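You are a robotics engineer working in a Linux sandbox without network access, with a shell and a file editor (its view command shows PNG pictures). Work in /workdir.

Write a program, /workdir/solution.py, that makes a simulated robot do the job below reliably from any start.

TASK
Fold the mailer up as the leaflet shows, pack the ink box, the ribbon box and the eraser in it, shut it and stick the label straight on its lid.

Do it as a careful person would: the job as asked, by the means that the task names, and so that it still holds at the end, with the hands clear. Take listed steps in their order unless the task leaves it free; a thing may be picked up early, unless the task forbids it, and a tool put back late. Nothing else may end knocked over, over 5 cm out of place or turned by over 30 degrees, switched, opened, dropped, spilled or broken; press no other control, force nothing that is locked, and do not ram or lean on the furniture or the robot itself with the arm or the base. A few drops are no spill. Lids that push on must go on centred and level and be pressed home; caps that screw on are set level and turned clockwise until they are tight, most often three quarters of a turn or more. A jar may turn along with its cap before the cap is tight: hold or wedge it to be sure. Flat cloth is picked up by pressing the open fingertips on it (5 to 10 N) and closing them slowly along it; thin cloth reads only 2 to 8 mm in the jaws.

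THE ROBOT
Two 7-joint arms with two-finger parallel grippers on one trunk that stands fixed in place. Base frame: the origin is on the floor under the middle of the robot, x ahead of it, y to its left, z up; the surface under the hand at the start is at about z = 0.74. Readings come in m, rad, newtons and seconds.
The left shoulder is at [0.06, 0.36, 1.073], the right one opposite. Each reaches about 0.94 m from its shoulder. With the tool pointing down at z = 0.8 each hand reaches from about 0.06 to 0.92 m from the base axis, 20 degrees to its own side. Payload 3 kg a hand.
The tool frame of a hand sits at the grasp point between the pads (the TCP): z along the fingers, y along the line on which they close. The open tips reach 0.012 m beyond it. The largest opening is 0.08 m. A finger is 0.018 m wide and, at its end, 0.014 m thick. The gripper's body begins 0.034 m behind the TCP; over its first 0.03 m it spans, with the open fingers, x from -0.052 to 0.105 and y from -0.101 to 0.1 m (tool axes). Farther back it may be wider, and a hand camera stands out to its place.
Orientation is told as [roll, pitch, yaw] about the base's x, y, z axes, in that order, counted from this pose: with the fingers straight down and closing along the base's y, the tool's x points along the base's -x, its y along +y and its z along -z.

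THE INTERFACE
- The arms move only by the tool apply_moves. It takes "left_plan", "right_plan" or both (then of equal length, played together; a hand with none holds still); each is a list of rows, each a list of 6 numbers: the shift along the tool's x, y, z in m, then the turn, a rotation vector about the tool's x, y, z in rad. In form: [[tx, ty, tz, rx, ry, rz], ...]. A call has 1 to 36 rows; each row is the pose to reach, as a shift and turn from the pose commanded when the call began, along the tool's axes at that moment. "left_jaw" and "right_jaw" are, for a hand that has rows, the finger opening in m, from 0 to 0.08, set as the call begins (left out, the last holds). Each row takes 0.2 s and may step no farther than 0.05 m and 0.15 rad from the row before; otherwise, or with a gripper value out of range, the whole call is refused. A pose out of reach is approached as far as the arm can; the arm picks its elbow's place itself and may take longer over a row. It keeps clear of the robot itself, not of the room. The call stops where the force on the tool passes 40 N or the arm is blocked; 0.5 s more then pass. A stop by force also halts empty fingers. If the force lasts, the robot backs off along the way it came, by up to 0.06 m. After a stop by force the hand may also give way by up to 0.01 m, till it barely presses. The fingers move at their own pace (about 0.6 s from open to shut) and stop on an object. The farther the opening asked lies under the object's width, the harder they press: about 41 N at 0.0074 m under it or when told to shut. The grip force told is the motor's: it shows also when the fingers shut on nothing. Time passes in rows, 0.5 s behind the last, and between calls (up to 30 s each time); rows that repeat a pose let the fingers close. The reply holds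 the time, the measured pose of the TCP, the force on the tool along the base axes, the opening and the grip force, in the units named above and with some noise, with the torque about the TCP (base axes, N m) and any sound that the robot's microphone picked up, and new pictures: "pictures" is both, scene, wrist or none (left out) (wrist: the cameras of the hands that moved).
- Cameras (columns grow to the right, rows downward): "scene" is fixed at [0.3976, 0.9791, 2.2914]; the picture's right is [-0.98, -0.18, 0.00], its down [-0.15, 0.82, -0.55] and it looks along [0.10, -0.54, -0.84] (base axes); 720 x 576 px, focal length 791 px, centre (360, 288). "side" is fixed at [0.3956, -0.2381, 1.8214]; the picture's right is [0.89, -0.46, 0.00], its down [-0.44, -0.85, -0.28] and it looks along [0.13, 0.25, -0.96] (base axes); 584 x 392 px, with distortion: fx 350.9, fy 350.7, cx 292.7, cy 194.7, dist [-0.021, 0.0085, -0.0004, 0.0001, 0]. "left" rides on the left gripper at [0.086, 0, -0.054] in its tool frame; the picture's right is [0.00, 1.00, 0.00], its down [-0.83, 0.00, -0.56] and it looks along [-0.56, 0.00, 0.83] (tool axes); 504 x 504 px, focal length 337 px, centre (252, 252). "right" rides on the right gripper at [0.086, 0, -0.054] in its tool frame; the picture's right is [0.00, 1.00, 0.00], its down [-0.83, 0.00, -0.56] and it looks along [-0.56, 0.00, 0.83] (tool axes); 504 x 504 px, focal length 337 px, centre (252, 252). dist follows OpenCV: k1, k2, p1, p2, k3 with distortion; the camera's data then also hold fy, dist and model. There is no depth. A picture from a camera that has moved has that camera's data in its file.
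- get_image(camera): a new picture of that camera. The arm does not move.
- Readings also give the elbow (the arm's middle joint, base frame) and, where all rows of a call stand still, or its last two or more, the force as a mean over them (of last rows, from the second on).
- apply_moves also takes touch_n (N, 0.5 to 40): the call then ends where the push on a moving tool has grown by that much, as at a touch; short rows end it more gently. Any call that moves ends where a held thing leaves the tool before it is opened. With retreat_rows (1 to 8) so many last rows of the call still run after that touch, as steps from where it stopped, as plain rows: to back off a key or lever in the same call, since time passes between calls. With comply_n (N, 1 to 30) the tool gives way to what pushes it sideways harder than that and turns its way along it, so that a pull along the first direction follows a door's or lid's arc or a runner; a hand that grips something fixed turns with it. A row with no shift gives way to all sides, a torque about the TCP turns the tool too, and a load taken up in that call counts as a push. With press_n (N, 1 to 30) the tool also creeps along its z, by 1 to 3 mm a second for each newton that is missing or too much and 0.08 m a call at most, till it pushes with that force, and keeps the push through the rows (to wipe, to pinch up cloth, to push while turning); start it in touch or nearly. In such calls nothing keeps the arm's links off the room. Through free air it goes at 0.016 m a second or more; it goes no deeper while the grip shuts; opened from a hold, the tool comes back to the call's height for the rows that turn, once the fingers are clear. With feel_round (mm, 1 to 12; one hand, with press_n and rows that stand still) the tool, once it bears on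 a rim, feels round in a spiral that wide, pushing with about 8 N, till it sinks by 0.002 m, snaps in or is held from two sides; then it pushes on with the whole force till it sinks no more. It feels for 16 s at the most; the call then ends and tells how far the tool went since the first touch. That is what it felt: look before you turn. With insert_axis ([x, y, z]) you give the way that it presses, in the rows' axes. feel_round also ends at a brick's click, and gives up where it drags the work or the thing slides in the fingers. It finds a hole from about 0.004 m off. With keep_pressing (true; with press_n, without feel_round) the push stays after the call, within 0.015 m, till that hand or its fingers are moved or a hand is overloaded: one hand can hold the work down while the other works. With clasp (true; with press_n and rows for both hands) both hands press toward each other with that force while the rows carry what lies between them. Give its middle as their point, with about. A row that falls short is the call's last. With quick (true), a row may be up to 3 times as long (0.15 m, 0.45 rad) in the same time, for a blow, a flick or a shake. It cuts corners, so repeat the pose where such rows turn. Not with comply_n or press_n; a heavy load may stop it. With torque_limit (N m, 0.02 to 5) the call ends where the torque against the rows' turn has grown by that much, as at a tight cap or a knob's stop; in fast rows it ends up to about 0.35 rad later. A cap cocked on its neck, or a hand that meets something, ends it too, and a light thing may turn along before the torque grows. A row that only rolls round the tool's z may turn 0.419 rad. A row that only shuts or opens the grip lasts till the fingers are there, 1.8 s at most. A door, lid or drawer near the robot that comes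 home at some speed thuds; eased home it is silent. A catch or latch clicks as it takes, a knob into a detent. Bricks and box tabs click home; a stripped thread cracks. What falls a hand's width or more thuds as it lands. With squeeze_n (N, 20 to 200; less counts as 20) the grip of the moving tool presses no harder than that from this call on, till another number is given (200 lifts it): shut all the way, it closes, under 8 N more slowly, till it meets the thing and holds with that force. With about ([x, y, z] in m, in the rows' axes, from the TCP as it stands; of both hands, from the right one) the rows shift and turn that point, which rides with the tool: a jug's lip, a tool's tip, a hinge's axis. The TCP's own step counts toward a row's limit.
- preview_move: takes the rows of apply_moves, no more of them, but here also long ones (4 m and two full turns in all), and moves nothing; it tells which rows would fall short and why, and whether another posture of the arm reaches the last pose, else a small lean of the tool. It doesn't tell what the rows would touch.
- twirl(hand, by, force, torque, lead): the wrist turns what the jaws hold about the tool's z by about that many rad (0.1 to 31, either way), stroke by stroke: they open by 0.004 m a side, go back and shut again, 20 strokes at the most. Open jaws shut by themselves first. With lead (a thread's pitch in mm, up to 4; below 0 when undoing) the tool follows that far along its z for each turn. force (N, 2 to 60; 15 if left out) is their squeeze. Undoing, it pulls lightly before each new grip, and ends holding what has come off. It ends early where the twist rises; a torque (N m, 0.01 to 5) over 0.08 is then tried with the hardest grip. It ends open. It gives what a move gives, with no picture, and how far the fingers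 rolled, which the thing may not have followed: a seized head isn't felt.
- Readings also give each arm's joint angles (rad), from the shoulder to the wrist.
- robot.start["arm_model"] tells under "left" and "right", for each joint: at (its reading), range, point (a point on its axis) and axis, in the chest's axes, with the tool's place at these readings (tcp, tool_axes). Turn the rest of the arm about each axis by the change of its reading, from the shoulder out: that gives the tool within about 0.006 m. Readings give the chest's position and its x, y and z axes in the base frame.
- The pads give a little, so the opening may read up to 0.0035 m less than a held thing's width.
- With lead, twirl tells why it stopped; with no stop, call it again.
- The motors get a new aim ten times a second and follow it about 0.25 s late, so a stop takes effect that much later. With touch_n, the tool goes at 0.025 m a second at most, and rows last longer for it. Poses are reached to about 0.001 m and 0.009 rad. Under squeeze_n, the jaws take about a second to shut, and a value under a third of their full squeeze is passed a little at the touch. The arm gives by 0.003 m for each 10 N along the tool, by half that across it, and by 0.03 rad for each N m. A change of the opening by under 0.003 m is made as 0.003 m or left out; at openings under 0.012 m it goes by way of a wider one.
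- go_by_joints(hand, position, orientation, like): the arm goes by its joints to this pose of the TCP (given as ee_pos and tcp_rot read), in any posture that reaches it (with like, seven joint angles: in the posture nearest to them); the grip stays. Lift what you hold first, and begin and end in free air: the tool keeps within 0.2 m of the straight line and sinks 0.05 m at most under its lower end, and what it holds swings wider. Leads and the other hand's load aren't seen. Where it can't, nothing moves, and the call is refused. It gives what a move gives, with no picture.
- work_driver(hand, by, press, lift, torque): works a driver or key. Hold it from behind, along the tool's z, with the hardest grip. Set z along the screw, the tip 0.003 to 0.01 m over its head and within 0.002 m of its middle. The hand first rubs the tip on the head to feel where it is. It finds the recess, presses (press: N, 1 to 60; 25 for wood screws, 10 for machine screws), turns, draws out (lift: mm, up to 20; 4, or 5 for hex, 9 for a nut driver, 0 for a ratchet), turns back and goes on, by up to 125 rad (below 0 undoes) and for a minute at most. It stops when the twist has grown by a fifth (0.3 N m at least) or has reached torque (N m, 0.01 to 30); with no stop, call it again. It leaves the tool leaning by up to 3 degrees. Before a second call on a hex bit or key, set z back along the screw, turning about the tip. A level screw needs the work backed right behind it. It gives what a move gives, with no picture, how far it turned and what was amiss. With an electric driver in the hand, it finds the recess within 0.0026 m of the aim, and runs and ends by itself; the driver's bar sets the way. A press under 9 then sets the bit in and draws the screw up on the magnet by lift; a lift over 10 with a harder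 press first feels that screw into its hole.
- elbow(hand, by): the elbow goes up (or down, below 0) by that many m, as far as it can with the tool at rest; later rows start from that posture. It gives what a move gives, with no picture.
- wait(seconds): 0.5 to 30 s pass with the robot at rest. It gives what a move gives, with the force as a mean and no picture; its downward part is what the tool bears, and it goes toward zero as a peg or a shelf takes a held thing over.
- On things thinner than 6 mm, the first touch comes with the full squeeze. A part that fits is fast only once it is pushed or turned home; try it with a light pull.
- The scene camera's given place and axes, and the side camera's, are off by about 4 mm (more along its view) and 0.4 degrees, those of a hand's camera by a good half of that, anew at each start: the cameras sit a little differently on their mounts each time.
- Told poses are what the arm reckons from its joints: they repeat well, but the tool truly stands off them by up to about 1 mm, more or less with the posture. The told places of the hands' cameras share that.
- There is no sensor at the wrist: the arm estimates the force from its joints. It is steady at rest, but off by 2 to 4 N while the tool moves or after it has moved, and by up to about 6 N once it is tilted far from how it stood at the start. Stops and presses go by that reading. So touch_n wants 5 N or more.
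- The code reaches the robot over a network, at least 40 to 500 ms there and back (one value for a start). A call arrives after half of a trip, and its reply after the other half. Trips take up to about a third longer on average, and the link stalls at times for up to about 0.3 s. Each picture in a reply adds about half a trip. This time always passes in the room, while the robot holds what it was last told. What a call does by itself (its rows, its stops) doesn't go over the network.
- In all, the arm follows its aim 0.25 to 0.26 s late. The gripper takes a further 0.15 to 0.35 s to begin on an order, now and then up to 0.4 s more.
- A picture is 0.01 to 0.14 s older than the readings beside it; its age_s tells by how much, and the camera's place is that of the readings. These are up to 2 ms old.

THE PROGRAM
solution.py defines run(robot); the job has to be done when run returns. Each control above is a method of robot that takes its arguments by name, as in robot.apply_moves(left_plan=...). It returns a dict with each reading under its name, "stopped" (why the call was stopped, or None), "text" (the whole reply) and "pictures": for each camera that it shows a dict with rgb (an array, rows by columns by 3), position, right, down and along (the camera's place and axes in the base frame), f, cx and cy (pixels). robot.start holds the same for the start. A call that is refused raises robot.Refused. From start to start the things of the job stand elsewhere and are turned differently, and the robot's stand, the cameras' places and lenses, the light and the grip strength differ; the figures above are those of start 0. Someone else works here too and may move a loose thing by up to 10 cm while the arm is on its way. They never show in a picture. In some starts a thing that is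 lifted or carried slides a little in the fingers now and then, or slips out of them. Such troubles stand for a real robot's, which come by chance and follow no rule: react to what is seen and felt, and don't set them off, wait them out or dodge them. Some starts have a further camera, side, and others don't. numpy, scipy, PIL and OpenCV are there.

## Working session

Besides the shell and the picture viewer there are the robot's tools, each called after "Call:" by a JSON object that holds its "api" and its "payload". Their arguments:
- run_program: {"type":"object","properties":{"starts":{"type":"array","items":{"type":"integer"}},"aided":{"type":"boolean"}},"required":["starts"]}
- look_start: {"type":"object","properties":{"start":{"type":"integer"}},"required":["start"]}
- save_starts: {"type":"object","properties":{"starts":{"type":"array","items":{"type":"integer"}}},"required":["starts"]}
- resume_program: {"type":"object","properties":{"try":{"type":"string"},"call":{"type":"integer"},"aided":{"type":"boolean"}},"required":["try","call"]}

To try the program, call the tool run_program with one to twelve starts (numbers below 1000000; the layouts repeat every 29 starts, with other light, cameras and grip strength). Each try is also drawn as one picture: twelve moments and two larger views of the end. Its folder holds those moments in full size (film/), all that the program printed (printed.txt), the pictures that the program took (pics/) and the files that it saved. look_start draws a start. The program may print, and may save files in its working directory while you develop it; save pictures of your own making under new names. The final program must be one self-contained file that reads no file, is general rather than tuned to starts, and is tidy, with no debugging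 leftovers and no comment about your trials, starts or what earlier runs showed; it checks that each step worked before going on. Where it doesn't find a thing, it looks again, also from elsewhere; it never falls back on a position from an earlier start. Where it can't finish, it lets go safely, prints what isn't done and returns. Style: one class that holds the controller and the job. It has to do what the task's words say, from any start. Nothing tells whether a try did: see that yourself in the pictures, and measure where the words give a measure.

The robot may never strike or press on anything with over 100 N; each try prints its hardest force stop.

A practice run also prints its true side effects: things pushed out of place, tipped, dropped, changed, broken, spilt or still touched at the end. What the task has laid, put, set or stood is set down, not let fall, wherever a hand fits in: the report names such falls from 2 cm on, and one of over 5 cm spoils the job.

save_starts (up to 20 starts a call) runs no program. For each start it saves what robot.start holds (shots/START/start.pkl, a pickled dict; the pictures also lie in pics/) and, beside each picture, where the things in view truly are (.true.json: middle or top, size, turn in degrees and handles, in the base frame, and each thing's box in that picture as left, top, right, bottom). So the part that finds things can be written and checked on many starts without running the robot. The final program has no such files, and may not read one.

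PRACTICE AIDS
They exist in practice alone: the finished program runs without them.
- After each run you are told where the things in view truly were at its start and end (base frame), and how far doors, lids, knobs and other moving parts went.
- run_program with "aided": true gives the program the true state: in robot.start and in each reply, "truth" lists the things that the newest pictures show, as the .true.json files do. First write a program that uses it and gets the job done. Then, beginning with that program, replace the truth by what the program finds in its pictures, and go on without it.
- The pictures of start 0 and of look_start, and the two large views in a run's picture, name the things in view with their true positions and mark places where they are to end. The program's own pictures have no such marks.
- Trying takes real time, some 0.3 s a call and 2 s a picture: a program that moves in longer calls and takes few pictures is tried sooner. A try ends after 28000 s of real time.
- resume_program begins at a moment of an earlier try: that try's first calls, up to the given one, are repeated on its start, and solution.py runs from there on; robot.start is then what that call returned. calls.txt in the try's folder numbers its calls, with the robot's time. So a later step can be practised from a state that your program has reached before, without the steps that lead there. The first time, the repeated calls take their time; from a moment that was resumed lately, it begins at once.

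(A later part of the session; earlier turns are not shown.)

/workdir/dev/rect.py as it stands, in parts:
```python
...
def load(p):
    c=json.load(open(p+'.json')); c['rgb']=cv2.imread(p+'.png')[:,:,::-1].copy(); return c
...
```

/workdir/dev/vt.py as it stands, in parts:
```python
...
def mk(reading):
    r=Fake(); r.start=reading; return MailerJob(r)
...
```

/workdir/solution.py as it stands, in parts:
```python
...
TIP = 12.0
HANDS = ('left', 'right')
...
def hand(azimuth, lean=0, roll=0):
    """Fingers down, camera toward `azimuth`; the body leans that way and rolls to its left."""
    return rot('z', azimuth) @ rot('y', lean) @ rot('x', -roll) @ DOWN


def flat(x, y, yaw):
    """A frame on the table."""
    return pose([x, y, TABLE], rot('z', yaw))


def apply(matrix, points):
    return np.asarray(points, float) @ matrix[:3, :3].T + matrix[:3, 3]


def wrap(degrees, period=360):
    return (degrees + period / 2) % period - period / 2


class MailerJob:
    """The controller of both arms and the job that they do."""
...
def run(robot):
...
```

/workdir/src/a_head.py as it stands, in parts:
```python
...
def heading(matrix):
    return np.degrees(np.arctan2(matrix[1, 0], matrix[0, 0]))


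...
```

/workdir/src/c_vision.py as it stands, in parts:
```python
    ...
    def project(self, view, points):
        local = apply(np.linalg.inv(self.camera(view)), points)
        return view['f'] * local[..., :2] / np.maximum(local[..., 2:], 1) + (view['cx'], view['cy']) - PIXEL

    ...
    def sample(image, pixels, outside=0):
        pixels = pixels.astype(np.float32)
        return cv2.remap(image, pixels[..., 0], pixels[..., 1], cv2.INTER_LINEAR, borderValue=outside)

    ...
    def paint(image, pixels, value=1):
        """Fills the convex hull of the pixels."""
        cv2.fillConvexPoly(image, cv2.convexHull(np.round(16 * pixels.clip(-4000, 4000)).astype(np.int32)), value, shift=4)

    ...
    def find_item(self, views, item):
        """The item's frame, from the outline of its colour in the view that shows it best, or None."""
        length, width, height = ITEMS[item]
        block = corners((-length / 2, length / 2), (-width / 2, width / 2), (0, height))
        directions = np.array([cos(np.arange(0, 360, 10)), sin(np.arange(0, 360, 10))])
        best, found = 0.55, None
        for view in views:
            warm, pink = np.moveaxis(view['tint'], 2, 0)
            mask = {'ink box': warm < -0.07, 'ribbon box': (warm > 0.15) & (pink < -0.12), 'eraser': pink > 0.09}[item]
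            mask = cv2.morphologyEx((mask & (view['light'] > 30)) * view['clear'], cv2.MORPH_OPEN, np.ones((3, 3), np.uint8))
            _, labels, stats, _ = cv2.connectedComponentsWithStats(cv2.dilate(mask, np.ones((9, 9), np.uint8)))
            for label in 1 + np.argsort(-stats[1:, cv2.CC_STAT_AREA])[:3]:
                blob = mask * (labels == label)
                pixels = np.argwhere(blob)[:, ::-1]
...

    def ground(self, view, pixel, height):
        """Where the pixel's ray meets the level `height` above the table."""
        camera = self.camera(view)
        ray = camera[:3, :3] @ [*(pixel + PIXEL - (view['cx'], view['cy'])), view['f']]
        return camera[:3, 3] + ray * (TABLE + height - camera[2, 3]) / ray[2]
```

View /workdir/tmp/a.png

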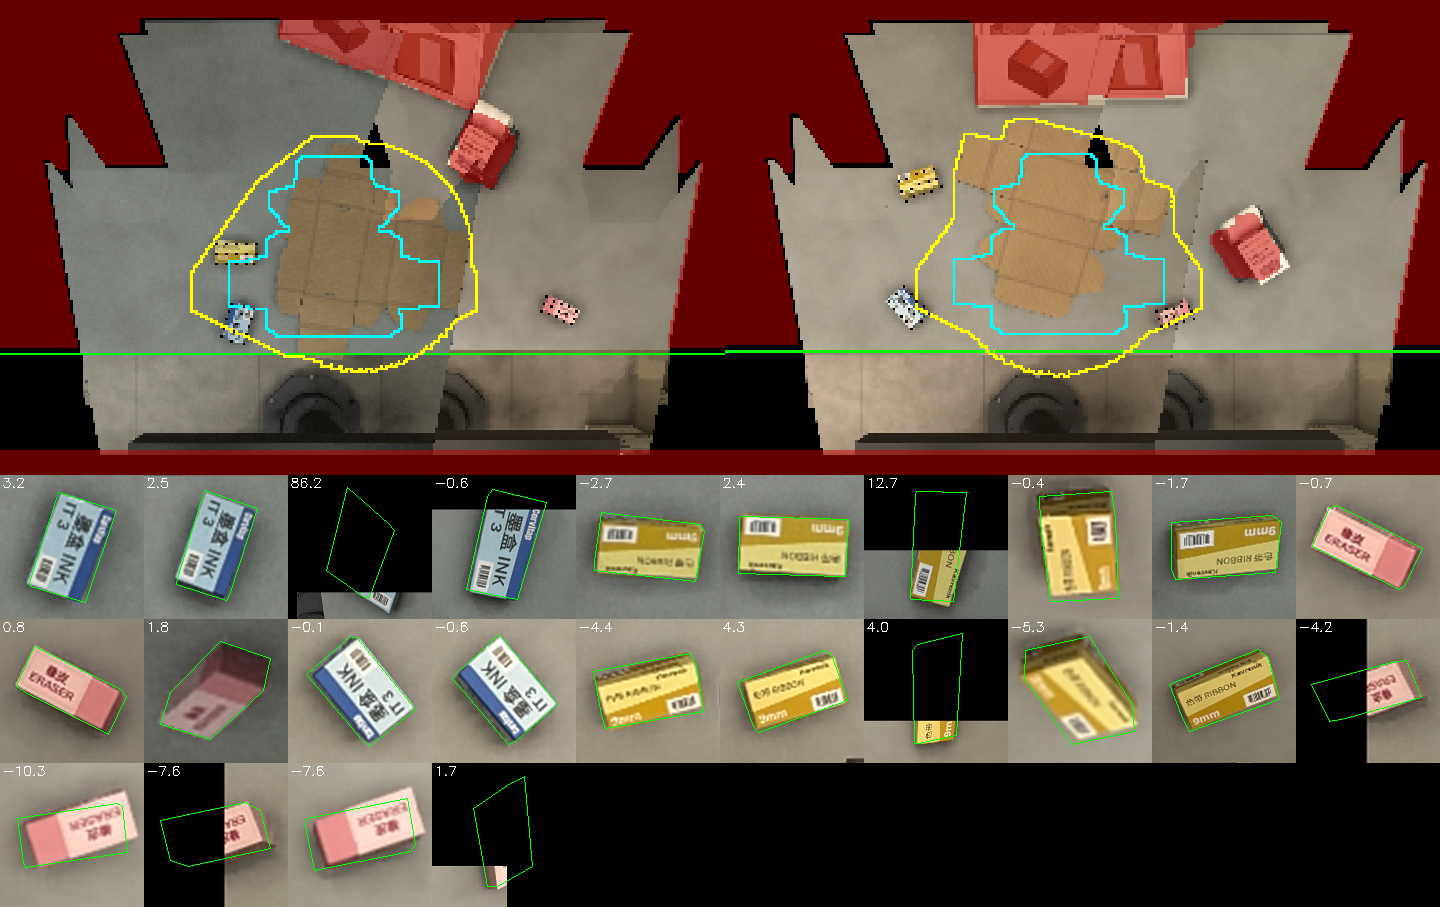

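```bash
cd /workdir; python3 - <<'E'
s=open('src/c_vision.py').read()
a=s.index("        best, found = 0.55, None"); b=s.index("    def ground(")
s=s[:a]+'''        best, found = 0.45, None
        for view in views:
            warm, pink = np.moveaxis(view['tint'], 2, 0)
            colour = {'ink box': warm < -0.07, 'ribbon box': (warm > 0.15) & (pink < -0.12), 'eraser': pink > 0.09}[item]
            colour = cv2.morphologyEx((colour & (view['light'] > 30)) * view['clear'], cv2.MORPH_OPEN, np.ones((3, 3), np.uint8))
            pale = (view['light'] > 1.45 * np.median(view['light'])) & (view['card'] < 0.5)
            mask = cv2.morphologyEx((colour | pale) & view['clear'], cv2.MORPH_OPEN, np.ones((3, 3), np.uint8))
            count, labels = cv2.connectedComponents(cv2.morphologyEx(mask, cv2.MORPH_CLOSE, np.ones((5, 5), np.uint8)))
            votes = np.bincount(labels[colour > 0], minlength=count)[1:]
            for label in [1 + index for index in np.argsort(-votes)[:3] if votes[index] > 80]:
                pixels = np.argwhere(labels == label)[:, ::-1]
                centre = self.ground(view, pixels.mean(0), height)
                if not 100 < centre[0] < 1000 or abs(centre[1]) > 700:
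                    continue
                reach = pixels @ directions
                trusted = self.sample(view['clear'], (pixels[reach.argmax(0)] + 3 * directions.T)[None])[0]

                def errors(guess):
                    shown = self.project(view, apply(flat(*guess[:3]), block))
                    return np.r_[((shown @ directions).max(0) - reach.max(0) + guess[3]) * (0.05 + trusted), guess[3]]

                place = flat(*min((least_squares(errors, [*centre[:2], yaw, 0], loss='soft_l1') for yaw in (0, 60, 120)),
                                  key=lambda result: result.cost).x[:3])
                model, seen = np.zeros_like(mask), np.zeros_like(mask)
                self.paint(model, self.project(view, apply(place, block)))
                self.paint(seen, pixels)
                score = (model & seen).sum() / (model | seen).sum() * trusted.mean()
                if score > best:
                    best, found = score, place
        return found

'''+s[b:]
open('src/c_vision.py','w').write(s)
E
python3 tmp/t.py | grep -E 'box|eraser'
cat > dev/stub.py <<'E'


# ======================= dev stub
import os, pickle, time, sys, traceback
SH={'mailer front wall':'front','mailer back wall':'back','mailer lid':'lid','mailer tuck flap':'tuck'}
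for s_ in HANDS:
    for a_,b_ in(('front ear','front ear'),('back ear','back ear'),('outer wall','outer'),('wall top','ridge'),('inner wall','inner'),('lid wing','wing')): SH[f'mailer {s_} {a_}']=f'{s_} {b_}'
def ab(n): return n if ' ' not in n else n[0].upper()+''.join(w[0] for w in n.split()[1:])
class Spy:
    def __init__(s,r):
        s.r=r; s.start=r.start; s.Refused=r.Refused; s.n=0; s.T={}; s.now={}; s.job=None; s.f=open('log.txt','w'); s.up(r.start)
    def up(s,r):
        if 'truth' in r: s.now={t['name']:t for t in r['truth']}; s.T.update(s.now)
    def line(s,r,names=HANDS):
        j=s.job; o=''
        if 'left_ee_pos' not in r: return o
        B=np.eye(4) if j.base is None else np.linalg.inv(j.base)
        for h in names:
            R=Rotation.from_euler('xyz',r[h+'_tcp_rot']).as_matrix()@hand(180); p=apply(B,1e3*np.array(r[h+'_ee_pos'])+R[:,2]*TIP); F=B[:3,:3]@r.get(h+'_mean force',r[h+'_wrist_force'])
            o+=f" {h[0].upper()}({p[0]:.1f},{p[1]:.1f},{p[2]:.1f}) F({F[0]:.0f},{F[1]:.0f},{F[2]:.0f}) o{r[h+'_opening']*1e3:.1f} q{r[h+'_joint angles'][4]:.1f},{r[h+'_joint angles'][5]:.1f}"
        m=s.now.get('mailer')
        if m and j.base is not None:
            p=apply(B,1e3*np.array(m['centre'])); o+=f" M({p[0]:.0f},{p[1]:.0f},{p[2]:.0f} y{wrap(m['yaw']-heading(j.base)):.0f} t{m['tilt']})"
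        o+=' '+' '.join(f"{ab(SH[n])}={t['now']:.0f}" for n,t in sorted(s.now.items(),key=lambda x:SH.get(x[0],'')) if n in SH and abs(t['now'])>.7)
        if r.get('stopped'): o+=' STOP '+r['stopped'][:110]
        for l in r['text'].split('\n'):
            if any(w in l for w in('heard','short','leant','out of reach')): o+=' | '+l[:160]
        return o
    def __getattr__(s,k):
        fn=getattr(s.r,k)
        def call(**a):
            r=fn(**a); s.n+=1; s.up(r); names=[h for h in HANDS if h+'_plan' in a or a.get('hand')==h]
            fr=[f.name for f in traceback.extract_stack() if f.filename==__file__ or f.filename.endswith('solution.py')]
            fr=[f for f in fr if f not in('run','call','move','go','wrapped','<module>','stage','attempt')]
            s.f.write(f"[{s.n}] {r.get('clock',0):.0f}s {'.'.join(fr[-2:])}{s.line(r,names)}\n"); s.f.flush(); return r
        return call
def dev(robot,stages,resume=None):
    spy=Spy(robot); j=MailerJob(spy); spy.job=j
    if resume:
        import glob
        S=pickle.load(open(glob.glob('/workdir/runs/%s/state_%d.pkl'%resume)[0],'rb')); j.__dict__.update(S); spy.n=resume[1]
    sv=j.overview
    def overview(*a):
        V=sv(*a); pickle.dump(([{k:v for k,v in w.items() if k in('hand','told','f','cx','cy')} for w in V],spy.T),open('views_%d.pkl'%spy.n,'wb')); return V
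    dv=j.develop
    def develop(name,pic):
        pickle.dump((name,pic,{k:v for k,v in j.reading.items() if k!='pictures'},{k:v for k,v in j.__dict__.items() if k in('base','angle','mount','grey','brown','items')},spy.now),open('look_%03d_%s.pkl'%(spy.n,name),'wb')); return dv(name,pic)
    j.develop=develop
    def mark(tag):
        pickle.dump({k:v for k,v in j.__dict__.items() if k not in('robot','reading') and not callable(v)},open('state_%d.pkl'%spy.n,'wb'))
        print(f'[{spy.n}] {j.reading["clock"]:.0f}s',tag,spy.line(j.reading,()),flush=True)
    j.mark=mark; j.spy=lambda: spy
    for st in stages:
        try: (st(j) if callable(st) else eval('j.'+st))
        except RuntimeError as e: print('FAILED',st,e); mark('fail'); break
        mark(st if isinstance(st,str) else st.__name__)
E
cat > dev/mk.sh <<'E'
#!/bin/bash
# usage: mk.sh 'python body of run(robot)'
cd /workdir; (cat src/*.py | sed '/^def run(robot)/,$d'; cat dev/stub.py; echo "def run(robot):"; echo "$1" | sed 's/^/    /') > solution.py; python3 -m pyflakes solution.py 2>/dev/null; python3 -m py_compile solution.py
E
chmod +x dev/mk.sh; dev/mk.sh 'dev(robot,["make_room()",lambda j:print(j.base[:2,3].round(),round(heading(j.base)),j.edge)])'
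```

```text
ink box [-1.1  0. ] 1.5
ribbon box [ 0.4 -0.5] 1.4
eraser [ 4.7 -0. ] -0.5
ink box [-0.4 -4.1] -1.4
ribbon box [-4.4 -5.9] 6.3
eraser [ 5.4 -0.8] -1.6
```

Call:
{"api": "run_program", "payload": {"starts": [20,10,2,25], "aided": true}}

```text
start 20: the program ran to its end; ended at 140 s after 56 calls; force stops 0; side effects: none; picture: runs/079_start20/film.png
truly, at the start (base frame, m): mailer middle [0.679, 0.073, 0.741], turned 75.0 degrees; ink box middle [0.432, 0.384, 0.749], turned -138.0 degrees; mailer inside top [0.676, 0.074, 0.743], turned 75.0 degrees; ribbon box middle [0.682, 0.363, 0.748], turned 106.0 degrees; eraser middle [0.42, -0.148, 0.748], turned -71.0 degrees; label middle [0.51, -0.316, 0.799], turned -57.0 degrees; label feeder middle [0.541, -0.296, 0.775], turned -57.0 degrees; mailer left inner wall middle [0.63, -0.105, 0.741], turned to -0.0 degrees (shut 90.0, open 0.0); mailer left wall top middle [0.638, -0.075, 0.741], turned to -0.0 degrees (shut 90.0, open 0.0); mailer left back ear middle [0.574, -0.014, 0.741], turned to 0.0 degrees (shut 90.0, open 0.0); mailer left outer wall middle [0.647, -0.045, 0.741], turned to -0.0 degrees (shut 90.0, open 0.0); mailer left lid wing middle [0.499, 0.016, 0.741], turned to 0.0 degrees (shut 90.0, open 0.0); mailer right lid wing middle [0.554, 0.214, 0.741], turned to 0.0 degrees (shut 90.0, open 0.0); mailer left front ear middle [0.725, -0.056, 0.741], turned to -0.0 degrees (shut 90.0, open 0.0); mailer right back ear middle [0.634, 0.202, 0.741], turned to 0.0 degrees (shut 90.0, open 0.0); mailer tuck flap middle [0.455, 0.135, 0.741], turned to -0.0 degrees (shut 90.0, open 0.0)
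truly, at the end (base frame, m): mailer middle [0.488, 0.074, 0.742], turned -89.0 degrees; ink box middle [0.43, 0.421, 0.749], turned -139.0 degrees; mailer inside top [0.492, 0.074, 0.743], turned -89.0 degrees; ribbon box middle [0.682, 0.363, 0.748], turned 106.0 degrees; eraser middle [0.411, -0.264, 0.748], turned -71.0 degrees; label middle [0.51, -0.316, 0.799], turned -57.0 degrees; label feeder middle [0.541, -0.296, 0.775], turned -57.0 degrees; mailer left back ear middle [0.565, 0.187, 0.742], turned to 0.1 degrees (shut 90.0, open 0.0); mailer left lid wing middle [0.646, 0.179, 0.742], turned to 0.1 degrees (shut 90.0, open 0.0); mailer back wall middle [0.568, 0.075, 0.741], turned to 0.0 degrees (shut 90.0, open 0.0); mailer lid middle [0.646, 0.076, 0.741], turned to -0.0 degrees (shut 90.0, open 0.0); mailer right inner wall middle [0.49, -0.111, 0.742], turned to 0.0 degrees (shut 90.0, open 0.0); mailer right back ear middle [0.568, -0.037, 0.742], turned to 0.1 degrees (shut 90.0, open 0.0); mailer left outer wall middle [0.487, 0.196, 0.742], turned to -0.0 degrees (shut 90.0, open 0.0); mailer right lid wing middle [0.648, -0.027, 0.742], turned to 0.1 degrees (shut 90.0, open 0.0); mailer right wall top middle [0.49, -0.08, 0.742], turned to 0.1 degrees (shut 90.0, open 0.0)
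truly, parts that move: mailer left inner wall turns from 90 (shut) to 0 (open) degrees: -0 at the start, -0 to -0 on the way, 0 at the end; mailer left wall top turns from 90 (shut) to 0 (open) degrees: -0 at the start, -0 to 0.1 on the way, 0.1 at the end; mailer left back ear turns from 90 (shut) to 0 (open) degrees: 0 at the start, 0 to 0.1 on the way, 0.1 at the end; mailer left outer wall turns from 90 (shut) to 0 (open) degrees: -0 at the start, -0 to -0 on the way, -0 at the end; mailer left lid wing turns from 90 (shut) to 0 (open) degrees: 0 at the start, 0 to 0.1 on the way, 0.1 at the end; mailer right lid wing turns from 90 (shut) to 0 (open) degrees: 0 at the start, 0 to 0.1 on the way, 0.1 at the end; mailer left front ear turns from 90 (shut) to 0 (open) degrees: -0 at the start, -0 to 0.4 on the way, 0.3 at the end; mailer right back ear turns from 90 (shut) to 0 (open) degrees: 0 at the start, 0 to 0.3 on the way, 0.1 at the end
[56] 140s make_room()  M(-1,-1,2 y-0 t0) 
[489.  73.] -89 345.0
[56] 140s <lambda>  M(-1,-1,2 y-0 t0)

start 10: the program ran to its end; ended at 183 s after 74 calls; force stops 0; side effects: none; picture: runs/079_start10/film.png
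truly, at the start (base frame, m): mailer middle [0.545, 0.076, 0.741], turned 171.0 degrees; ink box middle [0.402, 0.272, 0.749], turned -20.0 degrees; mailer inside top [0.544, 0.072, 0.743], turned 171.0 degrees; ribbon box middle [0.539, 0.277, 0.748], turned -94.0 degrees; eraser middle [0.421, -0.369, 0.748], turned 63.0 degrees; label middle [0.693, -0.199, 0.799], turned -120.0 degrees; mailer tuck flap middle [0.507, -0.154, 0.741], turned to -0.0 degrees (shut 90.0, open 0.0); mailer right front ear middle [0.447, 0.172, 0.741], turned to -0.0 degrees (shut 90.0, open 0.0); mailer front wall middle [0.558, 0.155, 0.741], turned to 0.0 degrees (shut 90.0, open 0.0); mailer lid middle [0.519, -0.081, 0.741], turned to -0.0 degrees (shut 90.0, open 0.0); mailer left lid wing middle [0.62, -0.098, 0.741], turned to 0.0 degrees (shut 90.0, open 0.0); mailer right lid wing middle [0.418, -0.064, 0.741], turned to 0.0 degrees (shut 90.0, open 0.0); label feeder middle [0.726, -0.218, 0.775], turned -120.0 degrees; mailer right outer wall middle [0.424, 0.096, 0.741], turned to -0.0 degrees (shut 90.0, open 0.0); mailer left front ear middle [0.668, 0.135, 0.741], turned to -0.0 degrees (shut 90.0, open 0.0); mailer right wall top middle [0.393, 0.101, 0.741], turned to -0.0 degrees (shut 90.0, open 0.0)
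truly, at the end (base frame, m): mailer middle [0.483, 0.085, 0.742], turned -91.0 degrees; ink box middle [0.431, 0.429, 0.749], turned -19.0 degrees; mailer inside top [0.487, 0.085, 0.743], turned -91.0 degrees; ribbon box middle [0.601, 0.369, 0.748], turned -94.0 degrees; eraser middle [0.421, -0.369, 0.748], turned 63.0 degrees; label middle [0.693, -0.199, 0.799], turned -120.0 degrees; label feeder middle [0.726, -0.218, 0.775], turned -120.0 degrees; mailer left lid wing middle [0.643, 0.186, 0.742], turned to 0.1 degrees (shut 90.0, open 0.0); mailer left back ear middle [0.563, 0.196, 0.742], turned to 0.1 degrees (shut 90.0, open 0.0); mailer back wall middle [0.563, 0.084, 0.742], turned to 0.0 degrees (shut 90.0, open 0.0); mailer lid middle [0.642, 0.083, 0.742], turned to -0.0 degrees (shut 90.0, open 0.0); mailer left outer wall middle [0.485, 0.207, 0.742], turned to 0.0 degrees (shut 90.0, open 0.0); mailer right back ear middle [0.561, -0.029, 0.742], turned to 0.0 degrees (shut 90.0, open 0.0); mailer right inner wall middle [0.481, -0.1, 0.742], turned to 0.0 degrees (shut 90.0, open 0.0); mailer tuck flap middle [0.716, 0.082, 0.741], turned to 0.0 degrees (shut 90.0, open 0.0)
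truly, parts that move: mailer tuck flap turns from 90 (shut) to 0 (open) degrees: -0 at the start, -0 to -0 on the way, 0 at the end; mailer right front ear turns from 90 (shut) to 0 (open) degrees: -0 at the start, -0 to -0 on the way, -0 at the end; mailer front wall turns from 90 (shut) to 0 (open) degrees: 0 at the start, 0 to 0 on the way, 0 at the end; mailer lid turns from 90 (shut) to 0 (open) degrees: -0 at the start, -0 to -0 on the way, -0 at the end; mailer left lid wing turns from 90 (shut) to 0 (open) degrees: 0 at the start, 0 to 0.1 on the way, 0.1 at the end; mailer right lid wing turns from 90 (shut) to 0 (open) degrees: 0 at the start, 0 to 0 on the way, 0 at the end; mailer right outer wall turns from 90 (shut) to 0 (open) degrees: -0 at the start, -0 to -0 on the way, -0 at the end; mailer left front ear turns from 90 (shut) to 0 (open) degrees: -0 at the start, -0 to 0.4 on the way, 0 at the end
[74] 183s make_room()  M(-3,-1,2 y-1 t0) 
[484.  82.] -90 340.0
[74] 183s <lambda>  M(-3,-1,2 y-1 t0)

start 2: the program ran to its end; ended at 229 s after 88 calls; force stops 1, the hardest at 40 N; side effects: none; picture: runs/079_start2/film.png
truly, at the start (base frame, m): mailer middle [0.476, 0.051, 0.741], turned 28.0 degrees; ink box middle [0.423, 0.411, 0.749], turned -11.0 degrees; mailer inside top [0.474, 0.054, 0.743], turned 28.0 degrees; ribbon box middle [0.545, 0.335, 0.748], turned 27.0 degrees; eraser middle [0.308, -0.22, 0.748], turned -180.0 degrees; label middle [0.375, -0.295, 0.799], turned -88.0 degrees; mailer right lid wing middle [0.491, 0.239, 0.741], turned to 0.0 degrees (shut 90.0, open 0.0); mailer tuck flap middle [0.365, 0.256, 0.741], turned to -0.0 degrees (shut 90.0, open 0.0); mailer lid middle [0.4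, 0.19, 0.741], turned to -0.0 degrees (shut 90.0, open 0.0); mailer right back ear middle [0.537, 0.173, 0.741], turned to 0.0 degrees (shut 90.0, open 0.0); mailer back wall middle [0.438, 0.121, 0.741], turned to -0.0 degrees (shut 90.0, open 0.0); mailer left lid wing middle [0.31, 0.142, 0.741], turned to 0.0 degrees (shut 90.0, open 0.0); label feeder middle [0.413, -0.294, 0.775], turned -88.0 degrees; mailer front wall middle [0.514, -0.019, 0.741], turned to 0.0 degrees (shut 90.0, open 0.0); mailer right outer wall middle [0.583, 0.109, 0.741], turned to -0.0 degrees (shut 90.0, open 0.0); mailer right wall top middle [0.611, 0.124, 0.741], turned to -0.0 degrees (shut 90.0, open 0.0)
truly, at the end (base frame, m): mailer middle [0.356, 0.079, 0.742], turned -90.0 degrees; ink box middle [0.423, 0.411, 0.749], turned -11.0 degrees; mailer inside top [0.36, 0.079, 0.743], turned -90.0 degrees; ribbon box middle [0.571, 0.351, 0.748], turned 28.0 degrees; eraser middle [0.535, -0.191, 0.748], turned 179.0 degrees; label middle [0.375, -0.295, 0.799], turned -88.0 degrees; leaflet middle [0.792, 0.067, 0.873], turned -80.0 degrees; mailer tuck flap middle [0.589, 0.079, 0.742], turned to -0.0 degrees (shut 90.0, open 0.0); mailer left lid wing middle [0.515, 0.181, 0.742], turned to 0.1 degrees (shut 90.0, open 0.0); mailer lid middle [0.514, 0.079, 0.742], turned to 0.0 degrees (shut 90.0, open 0.0)
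truly, parts that move: mailer right lid wing turns from 90 (shut) to 0 (open) degrees: 0 at the start, 0 to 0 on the way, 0 at the end; mailer tuck flap turns from 90 (shut) to 0 (open) degrees: -0 at the start, -0 to -0 on the way, -0 at the end; mailer lid turns from 90 (shut) to 0 (open) degrees: -0 at the start, -0 to 0.1 on the way, 0 at the end; mailer right back ear turns from 90 (shut) to 0 (open) degrees: 0 at the start, 0 to 0.2 on the way, 0.1 at the end; mailer back wall turns from 90 (shut) to 0 (open) degrees: -0 at the start, -0.1 to -0 on the way, -0 at the end; mailer left lid wing turns from 90 (shut) to 0 (open) degrees: 0 at the start, 0 to 0.1 on the way, 0.1 at the end; mailer front wall turns from 90 (shut) to 0 (open) degrees: 0 at the start, 0 to 0.1 on the way, 0 at the end; mailer right outer wall turns from 90 (shut) to 0 (open) degrees: -0 at the start, -0 to 0.1 on the way, 0.1 at the end
starting over after: stopped in row 17 (left hand): the force on the tool passed its limit at 40 N (the readings are from after the stop); the commanded pose is now the measured one
[88] 229s make_room()  M(3,2,2 y0 t0) 
[354.  82.] -90 190.0
[88] 229s <lambda>  M(3,2,2 y0 t0)

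start 25: the program ran to its end; ended at 214 s after 88 calls; force stops 0; side effects: none; picture: runs/079_start25/film.png
truly, at the start (base frame, m): mailer middle [0.55, -0.055, 0.741], turned 163.0 degrees; ink box middle [0.445, 0.159, 0.749], turned -66.0 degrees; mailer inside top [0.549, -0.059, 0.743], turned 163.0 degrees; ribbon box middle [0.535, 0.203, 0.748], turned 79.0 degrees; eraser middle [0.4, -0.314, 0.748], turned 125.0 degrees; label middle [0.593, -0.371, 0.799], turned -55.0 degrees; mailer tuck flap middle [0.481, -0.277, 0.741], turned to -0.0 degrees (shut 90.0, open 0.0); mailer lid middle [0.503, -0.206, 0.741], turned to -0.0 degrees (shut 90.0, open 0.0); mailer right lid wing middle [0.405, -0.176, 0.741], turned to 0.0 degrees (shut 90.0, open 0.0); label feeder middle [0.623, -0.349, 0.775], turned -55.0 degrees; mailer left lid wing middle [0.601, -0.237, 0.741], turned to 0.0 degrees (shut 90.0, open 0.0); mailer back wall middle [0.526, -0.131, 0.741], turned to -0.0 degrees (shut 90.0, open 0.0); mailer right back ear middle [0.42, -0.096, 0.741], turned to 0.0 degrees (shut 90.0, open 0.0); mailer left back ear middle [0.634, -0.163, 0.741], turned to 0.0 degrees (shut 90.0, open 0.0); mailer front wall middle [0.574, 0.021, 0.741], turned to 0.0 degrees (shut 90.0, open 0.0); mailer left front ear middle [0.681, -0.013, 0.741], turned to -0.0 degrees (shut 90.0, open 0.0)
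truly, at the end (base frame, m): mailer middle [0.55, -0.055, 0.741], turned 163.0 degrees; ink box middle [0.449, 0.36, 0.749], turned -65.0 degrees; mailer inside top [0.549, -0.059, 0.743], turned 163.0 degrees; ribbon box middle [0.6, 0.302, 0.748], turned 79.0 degrees; eraser middle [0.428, -0.358, 0.748], turned 125.0 degrees; label middle [0.593, -0.371, 0.799], turned -55.0 degrees; leaflet middle [0.914, 0.041, 0.873], turned -98.0 degrees; mailer right back ear middle [0.42, -0.096, 0.741], turned to 0.0 degrees (shut 90.0, open 0.0); mailer left front ear middle [0.681, -0.013, 0.741], turned to -0.0 degrees (shut 90.0, open 0.0); mailer right outer wall middle [0.434, -0.018, 0.741], turned to -0.0 degrees (shut 90.0, open 0.0); mailer right lid wing middle [0.405, -0.176, 0.741], turned to 0.0 degrees (shut 90.0, open 0.0); mailer right wall top middle [0.403, -0.009, 0.741], turned to -0.0 degrees (shut 90.0, open 0.0); mailer right inner wall middle [0.374, 0.0, 0.741], turned to -0.0 degrees (shut 90.0, open 0.0); mailer left outer wall middle [0.667, -0.091, 0.741], turned to -0.0 degrees (shut 90.0, open 0.0); mailer back wall middle [0.526, -0.131, 0.741], turned to -0.0 degrees (shut 90.0, open 0.0); mailer left wall top middle [0.697, -0.101, 0.741], turned to -0.0 degrees (shut 90.0, open 0.0)
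truly, parts that move: mailer tuck flap turns from 90 (shut) to 0 (open) degrees: -0 at the start, -0 to -0 on the way, -0 at the end; mailer lid turns from 90 (shut) to 0 (open) degrees: -0 at the start, -0 to -0 on the way, -0 at the end; mailer right lid wing turns from 90 (shut) to 0 (open) degrees: 0 at the start, 0 to 0 on the way, 0 at the end; mailer left lid wing turns from 90 (shut) to 0 (open) degrees: 0 at the start, 0 to 0 on the way, 0 at the end; mailer back wall turns from 90 (shut) to 0 (open) degrees: -0 at the start, -0 to -0 on the way, -0 at the end; mailer right back ear turns from 90 (shut) to 0 (open) degrees: 0 at the start, 0 to 0 on the way, 0 at the end; mailer left back ear turns from 90 (shut) to 0 (open) degrees: 0 at the start, 0 to 0 on the way, 0 at the end; mailer front wall turns from 90 (shut) to 0 (open) degrees: 0 at the start, 0 to 0 on the way, 0 at the end
starting over after: a pose is out of reach
starting over after: a pose is out of reach
starting over after: a pose is out of reach
starting over after: a pose is out of reach
starting over after: a pose is out of reach
starting over after: a pose is out of reach
starting over after: a pose is out of reach
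starting over after: a pose is out of reach
FAILED make_room() the blank could not be brought to a clear place
[88] 214s fail  M(2,-1,1 y1 t0)  | left hand out of reach, approached as far as the arm can: row 6 (row 6: the arm is stretched; short by 0.02 m and 0.035 rad)
```

```bash
cd /workdir; for d in runs/079*; do echo $d $(stat -c %y $d/state_* $d/look_003_left.pkl | cut -c12-19); done; cut -c1-150 runs/079_start20/log.txt | sed -n 5,52p; grep -n -B3 -A1 STOP runs/079_start2/log.txt | cut -c1-170; grep -m1 -B1 'out of reach' runs/079_start25/log.txt | cut -c1-170; du -sh runs/079_start2; df -h /workdir | tail -1
```

```text
runs/079_start10 18:09:18
runs/079_start2 18:09:45
runs/079_start20 18:09:03
runs/079_start25 18:09:36
[5] 13s withdraw.travel R(-488.3,70.6,299.8) F(0,1,-1) o80.0 q-0.1,1.0 M(1,-2,1 y0 t0) 
[6] 17s pick.travel L(232.5,318.3,89.7) F(-2,0,-1) o80.0 q-0.0,0.3 M(1,-2,1 y0 t0) 
[7] 18s pick.look L(232.4,318.2,89.5) F(-2,0,-1) o80.0 q-0.0,0.3 M(1,-2,1 y0 t0) 
[8] 20s pick.settle L(235.1,317.3,29.8) F(-2,1,1) o65.9 q0.0,0.1 M(1,-2,1 y0 t0) 
[9] 22s park.pick L(235.1,317.9,4.7) F(-1,-1,-0) o65.9 q0.0,0.1 M(1,-2,1 y0 t0) 
[10] 24s park.pick L(235.4,318.2,4.7) F(-2,-1,1) o43.5 q0.0,0.1 M(1,-2,1 y0 t0) 
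[11] 26s make_room.park L(270.3,331.3,13.2) F(0,-1,-2) o43.5 q0.0,0.1 M(1,-2,1 y0 t0) 
[12] 28s make_room.park L(270.7,330.9,5.6) F(-0,-0,-0) o43.5 q0.0,0.1 M(1,-2,1 y0 t0) 
[13] 30s park.let_go L(270.6,331.0,5.6) F(0,-0,-0) o56.5 q0.0,0.1 M(1,-2,1 y0 t0) 
[14] 31s park.let_go L(270.2,330.8,76.0) F(-1,-0,-1) o56.5 q-0.0,0.3 M(1,-2,1 y0 t0) 
[15] 34s withdraw.travel L(244.1,271.5,300.0) F(-1,-0,-1) o56.5 q-0.0,1.0 M(1,-2,1 y0 t0) 
[16] 40s pick.travel R(-279.5,184.7,89.5) F(-1,0,-2) o80.0 q0.0,0.4 M(1,-2,1 y0 t0) 
[17] 40s pick.look R(-279.4,184.6,89.6) F(-1,0,-2) o80.0 q0.0,0.4 M(1,-2,1 y0 t0) 
[18] 42s pick.settle R(-276.1,190.6,29.8) F(-1,-1,-0) o52.1 q0.1,0.2 M(1,-2,1 y0 t0) 
[19] 44s park.pick R(-276.1,191.2,5.3) F(1,2,-0) o52.1 q0.1,0.1 M(1,-2,1 y0 t0) 
[20] 46s park.pick R(-276.2,191.2,5.2) F(0,1,-1) o28.3 q0.1,0.1 M(1,-2,1 y0 t0) 
[21] 49s make_room.park R(-391.1,170.2,13.2) F(-1,-1,-2) o28.3 q0.1,0.1 M(1,-2,1 y0 t0) 
[22] 51s make_room.park R(-390.6,170.0,5.4) F(-1,-1,-2) o28.3 q0.1,0.0 M(1,-2,1 y0 t0) 
[23] 53s park.let_go R(-390.6,170.0,5.4) F(-1,-1,-1) o40.3 q0.1,0.0 M(1,-2,1 y0 t0) 
[24] 54s park.let_go R(-390.9,169.9,75.5) F(-1,0,-2) o40.3 q0.0,0.3 M(1,-2,1 y0 t0) 
[25] 59s overview.travel L(145.6,278.3,411.1) F(2,-0,-1) o80.0 q0.1,1.8 R(-400.3,131.9,411.4) F(-1,0,-2) o80.0 q0.1,1.8 M(1,-2,1 y0 t0) 
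[26] 60s overview.travel L(138.2,279.0,411.1) F(1,-1,-2) o80.0 q0.1,1.8 R(-401.1,129.6,411.0) F(-1,-1,-2) o80.0 q0.1,1.8 M(1,-2,1 y0 t0) 
[27] 61s overview.look L(138.2,279.0,411.2) F(1,-1,-2) o80.0 q0.1,1.8 R(-401.2,129.7,411.0) F(-2,-2,-2) o80.0 q0.1,1.8 M(1,-2,1 y0 t0) 
[28] 64s overview.travel L(52.7,96.6,417.7) F(0,-1,-0) o80.0 q0.1,1.8 R(-235.0,15.9,417.7) F(-1,-1,-2) o80.0 q0.1,1.8 M(1,-2,1 y0 t0) 
[29] 64s overview.look L(52.8,96.7,417.6) F(0,-1,-2) o80.0 q0.1,1.8 R(-235.2,15.9,417.6) F(-1,-0,-2) o80.0 q0.1,1.8 M(1,-2,1 y0 t0) 
[30] 72s slide_blank.travel L(155.2,76.6,90.7) F(1,-0,-2) o0.0 q0.0,0.6 R(-155.8,-76.7,90.3) F(-1,-0,-2) o0.0 q-0.2,0.8 M(1,-2,1 y0 t0) 
[31] 73s slide_blank.look L(155.2,76.7,90.9) F(1,-0,-1) o0.0 q0.0,0.6 R(-155.8,-76.6,90.4) F(-2,-0,-2) o0.0 q-0.2,0.8 M(1,-2,1 y0 t0) 
[32] 75s slide_blank.settle L(155.2,76.9,6.9) F(-0,1,-1) o0.0 q0.0,0.5 R(-155.4,-76.5,6.4) F(-0,0,-2) o0.0 q-0.3,0.7 M(-2,2,1 y0 t0) 
[33] 77s make_room.slide_blank L(155.1,76.5,1.0) F(1,1,0) o0.0 q0.0,0.5 R(-155.0,-76.5,1.8) F(0,0,-1) o0.0 q-0.3,0.7 M(-2,2,1 y0 t0) 
[34] 79s make_room.slide_blank L(146.6,67.5,1.6) F(0,0,0) o0.0 q0.0,0.5 R(-145.5,-67.5,1.6) F(-1,-1,-1) o0.0 q-0.3,0.7 M(1,0,2 y0 t0) 
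[35] 84s make_room.slide_blank L(103.9,110.7,1.8) F(2,-0,-0) o0.0 q-0.1,0.4 R(-217.3,98.8,1.9) F(-2,-0,-2) o0.0 q-0.2,0.3 M(-56,105,2 y-23 t0) 
[36] 89s make_room.slide_blank L(14.3,7.2,2.3) F(0,1,-1) o0.0 q-0.3,0.7 R(-180.5,263.6,1.9) F(-1,-1,-2) o0.0 q0.1,0.2 M(-83,136,1 y-77 t0) 
[37] 91s make_room.slide_blank L(-16.4,-1.0,2.0) F(1,-0,-0) o0.0 q-0.3,0.7 R(-152.5,292.1,1.2) F(-1,-2,-1) o0.0 q0.2,0.2 M(-85,145,2 y-90 t0) 
[38] 93s make_room.slide_blank L(-7.5,-10.1,11.5) F(-1,-0,-3) o0.0 q-0.3,0.7 R(-161.1,300.9,11.4) F(1,-0,-2) o0.0 q0.2,0.2 M(-85,145,2 y-90 t0) 
[39] 98s overview.travel L(135.7,281.4,411.1) F(-0,-1,-1) o79.6 q0.1,1.8 R(-403.8,135.4,412.1) F(-0,-1,-2) o80.0 q-0.0,1.8 M(-85,145,2 y-90 t0) 
[40] 99s overview.look L(135.7,281.4,411.1) F(-1,-2,-1) o79.6 q0.1,1.8 R(-404.0,135.5,412.0) F(0,-0,-1) o80.0 q-0.0,1.8 M(-85,145,2 y-90 t0) 
[41] 101s overview.travel L(51.2,98.7,418.6) F(-0,-1,-1) o79.6 q0.0,1.8 R(-237.6,21.5,418.4) F(-0,-0,-2) o80.0 q0.3,1.8 M(-85,145,2 y-90 t0) 
[42] 102s overview.look L(51.3,98.8,418.5) F(-1,-1,-1) o79.6 q0.0,1.8 R(-237.7,21.6,418.5) F(-1,-0,-1) o80.0 q0.3,1.8 M(-85,145,2 y-90 t0) 
[43] 110s slide_blank.travel L(-154.0,75.7,91.6) F(-0,-0,-1) o0.0 q-0.1,0.3 R(159.7,-71.6,91.8) F(0,-0,-2) o0.0 q0.4,0.8 M(-0,0,2 y-0 t0) 
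[44] 110s slide_blank.look L(-154.2,75.6,91.7) F(-0,-0,-1) o0.0 q-0.1,0.3 R(159.8,-71.6,91.6) F(-1,-1,-2) o0.0 q0.4,0.8 M(-0,0,2 y-0 t0) 
[45] 113s slide_blank.settle L(-154.5,75.8,8.2) F(1,0,-1) o0.0 q-0.6,0.1 R(159.4,-71.0,7.8) F(0,-1,-0) o0.0 q0.4,0.7 M(1,-1,2 y-1 t0) 
[46] 115s make_room.slide_blank L(-154.4,75.6,1.1) F(0,-0,-0) o0.0 q-0.6,0.1 R(160.0,-71.6,1.5) F(1,-2,-1) o0.0 q0.4,0.6 M(1,-1,2 y-1 t0) 
[47] 117s make_room.slide_blank L(-145.4,67.3,1.0) F(-0,-0,-1) o0.0 q-0.6,0.1 R(151.7,-62.5,1.6) F(2,-1,-2) o0.0 q0.4,0.6 M(1,0,2 y-0 t0) 
[48] 122s make_room.slide_blank L(-68.5,173.3,1.2) F(0,-1,0) o0.0 q-0.8,0.3 R(8.8,-143.0,1.6) F(2,-1,-2) o0.0 q0.7,0.4 M(-32,16,1 y-52 t0) 
[49] 127s make_room.slide_blank L(-11.3,191.3,1.6) F(1,-0,-1) o0.0 q-0.8,0.4 R(-66.8,-129.7,1.9) F(3,-1,-2) o0.0 q0.8,0.3 M(-39,33,2 y-75 t0) 
[50] 128s make_room.slide_blank L(-11.4,191.3,1.6) F(1,-0,-1) o0.0 q-0.8,0.4 R(-66.8,-129.7,1.9) F(3,-2,-2) o0.0 q0.8,0.3 M(-39,33,2 y-75 t0) 
[51] 130s make_room.slide_blank L(-5.1,201.6,11.3) F(2,-0,-3) o0.0 q-0.8,0.5 R(-73.2,-141.0,11.3) F(0,-0,-2) o0.0 q0.8,0.3 M(-39,33,2 y-75 t0) 
[52] 134s overview.travel L(-130.6,223.0,411.4) F(1,1,0) o79.6 q0.3,1.9 R(5.0,-323.8,410.6) F(0,-0,-2) o79.8 q-0.2,1.8 M(-39,33,2 y-75 t0) 
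22-[22] 57s slide_blank.settle L(154.8,76.1,8.0) F(0,0,-1) o0.0 q-0.1,0.4 R(-154.8,-76.9,8.1) F(1,1,2) o0.0 q1.2,0.5 M(0,-2,1 y0 t0) 
23-[23] 60s make_room.slide_blank L(154.9,76.5,1.5) F(-0,0,-2) o0.0 q-0.1,0.4 R(-154.6,-76.9,1.0) F(1,1,1) o0.0 q1.3,0.5 M(0,-2,1 y0 t0) 
24-[24] 61s make_room.slide_blank L(146.1,67.8,1.1) F(0,-0,-2) o0.0 q-0.1,0.4 R(-145.9,-67.5,1.0) F(1,-1,0) o0.0 q1.2,0.5 M(-0,-0,2 y0 t0) 
25:[25] 65s make_room.slide_blank L(94.6,66.9,1.1) F(-2,0,0) o0.0 q-0.2,0.3 R(-211.1,-34.5,1.7) F(1,1,2) o0.0 q1.3,0.4 M(-58,17,2 y-6 t0)  STOP stopped in row 17 (left ha
26-[26] 68s recover.let_go L(96.5,67.5,0.9) F(2,1,0) o19.1 q-0.2,0.3 M(-59,11,2 y-8 t0) 
[52] 116s overview.look L(19.5,-210.7,418.6) F(0,-1,1) o79.9 q-0.1,1.8 R(-72.7,75.3,417.9) F(-1,0,1) o79.9 q0.0,1.8 M(2,-1,1 y1 t0) 
[53] 121s slide_blank.travel L(-111.2,-107.4,420.4) F(1,-0,0) o0.0 q-0.4,1.9 R(116.8,76.4,418.2) F(0,1,0) o0.0 q0.2,1.4 M(2,-1,1 y1 t0)  | left hand out of reach, approac
46M	runs/079_start2
/dev/vda        252G  2.1G   80G   3% /stat: cannot statx 'runs/079_start10/look_003_left.pkl': No such file or directory
stat: cannot statx 'runs/079_start2/look_003_left.pkl': No such file or directory
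stat: cannot statx 'runs/079_start20/look_003_left.pkl': No such file or directory
stat: cannot statx 'runs/079_start25/look_003_left.pkl': No such file or directory
```

```bash
cd /workdir
for r in 034 035 036 037; do echo == $r; grep -v '^q\|^state' runs/${r}_*/printed.txt | cut -c1-130 | tail -22; done | tail -62
```

```text
== 034
[8] table z0.30 [-10 275   0] [ 1 -1  3] M(-1,-0,1 y-85 t0) F=66 
[11] bite z0.3 u206.9 r204.5 [-10 267   1] [ 2  5 -1] M(-1,-0,1 y-85 t0) F=66 
[12] 14 [-10 264  38] [ 1  7 -1] M(-1,-0,1 y-84 t0) B=5 F=66 lid=6 tuck=2 
[13] 22 [-10 258  59] [ 1 10  3] M(-1,-0,1 y-84 t0) B=6 F=66 lid=11 tuck=5 
[14] 28 [-10 252  73] [1 9 3] M(-1,-0,1 y-84 t0) B=8 F=66 lid=15 tuck=8 
[15] off [-10 276  11] [ 1 -1  0] M(-1,-0,1 y-84 t0) F=66 tuck=1 
left hand out of reach, approached as far as the arm can: row 17 (row 17: the arm would meet the other arm; short by 0.009 m and 0
== 035
[8] table z0.20 [-10 274   0] [0 1 3] M(-1,-0,1 y-85 t0) F=66 
[11] bite z0.2 u206.7 r204.5 [-10 267   2] [1 5 0] M(-1,-0,1 y-85 t0) F=66 
[12] 28 [-11 252  73] [ 0 11  2] M(-1,-0,1 y-84 t0) B=8 F=66 lid=15 tuck=8 
[13] 34 [-11 244  86] [0 8 3] M(-1,-0,1 y-84 t0) B=6 F=66 lid=23 tuck=8 
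[14] 38 [-11 237  94] [0 9 3] M(-1,-0,1 y-84 t0) B=4 F=66 lid=30 tuck=8 
[15] off [-10 276  13] [0 0 0] M(-1,-0,1 y-84 t0) F=66 lid=8 
[16] seat [-10 267   4] [ 0 -1 -1] M(-1,-0,1 y-84 t0) F=66 lid=8 
[17] 12 [-10 260  31] [-1  3  0] M(-1,-0,1 y-84 t0) B=2 F=66 lid=15 
[18] 21 [-10 250  61] [ 1  2 -1] M(-1,-0,1 y-84 t0) B=7 F=66 lid=20 tuck=2 
[19] 35 [-10 226 105] [ 0  2 -1] M(-1,-0,1 y-84 t0) B=14 F=66 lid=28 tuck=4 
[20] 55 [ -9 176 153] [1 1 0] M(-1,-0,1 y-84 t0) B=28 F=66 lid=35 tuck=4 
[21] off [-11 260  35] [2 5 3] M(-1,-0,1 y-84 t0) F=66 lid=16 tuck=2 
[27] 80 [-10  96 180] [1 1 0] M(-0,-6,2 y-84 t0) B=50 lid=39 tuck=4 
left hand out of reach, approached as far as the arm can: row 3 (row 3: the arm would meet the other arm; short by 0.021 m and 0.0
== 036
[8] table z0.30 [ -9 275   0] [0 1 2] M(-1,-0,1 y-85 t0) F=66 
[12] bite z0.3 u206.8 r203.8 [-10 267   2] [2 5 0] M(-1,-0,1 y-85 t0) F=66 
[13] 28 [-11 252  73] [0 9 3] M(-1,-0,1 y-84 t0) B=7 F=66 lid=15 tuck=8 
[14] 36 [-11 240  91] [-1  8  4] M(-1,-0,1 y-84 t0) B=4 F=66 lid=28 tuck=9 
[15] off [-10 276  13] [ 2 -1  0] M(-1,-0,1 y-84 t0) F=66 lid=7 tuck=1 
[16] seat [-10 267   4] [ 0 -1  0] M(-1,-0,1 y-84 t0) F=66 lid=7 tuck=1 
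[17] 12 [-10 262  26] [1 3 0] M(-1,-0,1 y-84 t0) B=2 F=66 lid=13 tuck=1 
[18] 21 [-10 253  57] [ 1  1 -1] M(-1,-0,1 y-84 t0) B=7 F=66 lid=18 tuck=2 
[19] 35 [-10 230 101] [1 2 0] M(-1,-0,1 y-84 t0) B=14 F=66 lid=25 tuck=4 
[20] 55 [-10 180 153] [ 1  1 -1] M(-1,-0,1 y-84 t0) B=29 F=66 lid=32 tuck=5 
[21] off [-10 275  61] [ 0 -1  1] M(-1,-0,1 y-84 t0) B=9 F=66 lid=12 tuck=1 
[27] 80 [-46  97 183] [ 1 -2  1] M(0,-1,2 y-84 t0) B=8 F=66 lid=11 
left hand would fall short: row 3, 4, 5, 6, 7 (row 3: the arm would meet the other arm; short by 0.012 m and 0.0 rad; another post
left hand out of reach, approached as far as the arm can: row 5 (row 5: the arm would meet the other arm; short by 0.012 m and 0.0
== 037
[8] table z0.40 [ -9 274   0] [1 1 2] M(-1,-0,1 y-85 t0) F=66 
[12] bite z0.4 u206.9 r203.8 [-10 267   2] [2 5 0] M(-1,-0,1 y-85 t0) F=66 
[13] 28 [-11 252  73] [ 0 10  3] M(-1,-0,1 y-84 t0) B=8 F=66 lid=15 tuck=8 
[14] 36 [-11 240  91] [-1  8  5] M(-1,-0,1 y-84 t0) B=4 F=66 lid=28 tuck=9 
[15] off [-10 276  13] [ 1 -1  0] M(-1,-0,1 y-84 t0) F=66 lid=7 tuck=1 
[16] seat [-10 267   4] [ 0 -1  0] M(-1,-0,1 y-84 t0) F=66 lid=7 tuck=1 
[17] 12 [-10 262  27] [ 0  2 -1] M(-1,-0,1 y-84 t0) B=2 F=66 lid=13 tuck=1 
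[18] 21 [-10 253  57] [ 2  1 -1] M(-1,-0,1 y-84 t0) B=7 F=66 lid=18 tuck=2 
[19] 35 [-10 230 102] [1 2 0] M(-1,-0,1 y-84 t0) B=14 F=66 lid=26 tuck=4 
[20] 55 [-10 181 153] [ 1  1 -1] M(-1,-0,1 y-84 t0) B=29 F=66 lid=32 tuck=5 
[21] off [-10 276  61] [ 1 -2  0] M(-1,-0,1 y-84 t0) B=9 F=66 lid=12 tuck=1 
[28] 80 [-37 111 171] [0 1 1] M(-1,-2,2 y-84 t0) B=49 lid=38 tuck=5 
[29] 110 [-36  10 166] [0 0 1] M(-1,-2,2 y-84 t0) B=82 lid=37 tuck=4 
[30] 130 [-36 -43 137] [1 1 3] M(-1,-2,2 y-84 t0) B~103 F=66 lid=35 tuck=3 
[31] 138 [-36 -60 120] [ 1 -1  2] M(-1,-2,2 y-84 t0) B~113 F=66 lid=34 tuck=3 
[32] 145 [-36 -73 104] [ 2 -1  2] M(-1,-2,2 y-84 t0) B~121 F=66 lid=33 tuck=3 
[33] 152 [-37 -85  86] [ 1 -1  2] M(-1,-2,2 y-84 t0) B~129 F=66 lid=33 tuck=3 
[34] 157 [-37 -92  72] [ 2 -1  1] M(-1,-2,2 y-84 t0) B~134 F=66 lid=32 tuck=3 
[35] rel [-37 188 231] [ 0 -2 -1] M(-1,-2,2 y-84 t0) B~67 F=66 lid=18 tuck=2 
```

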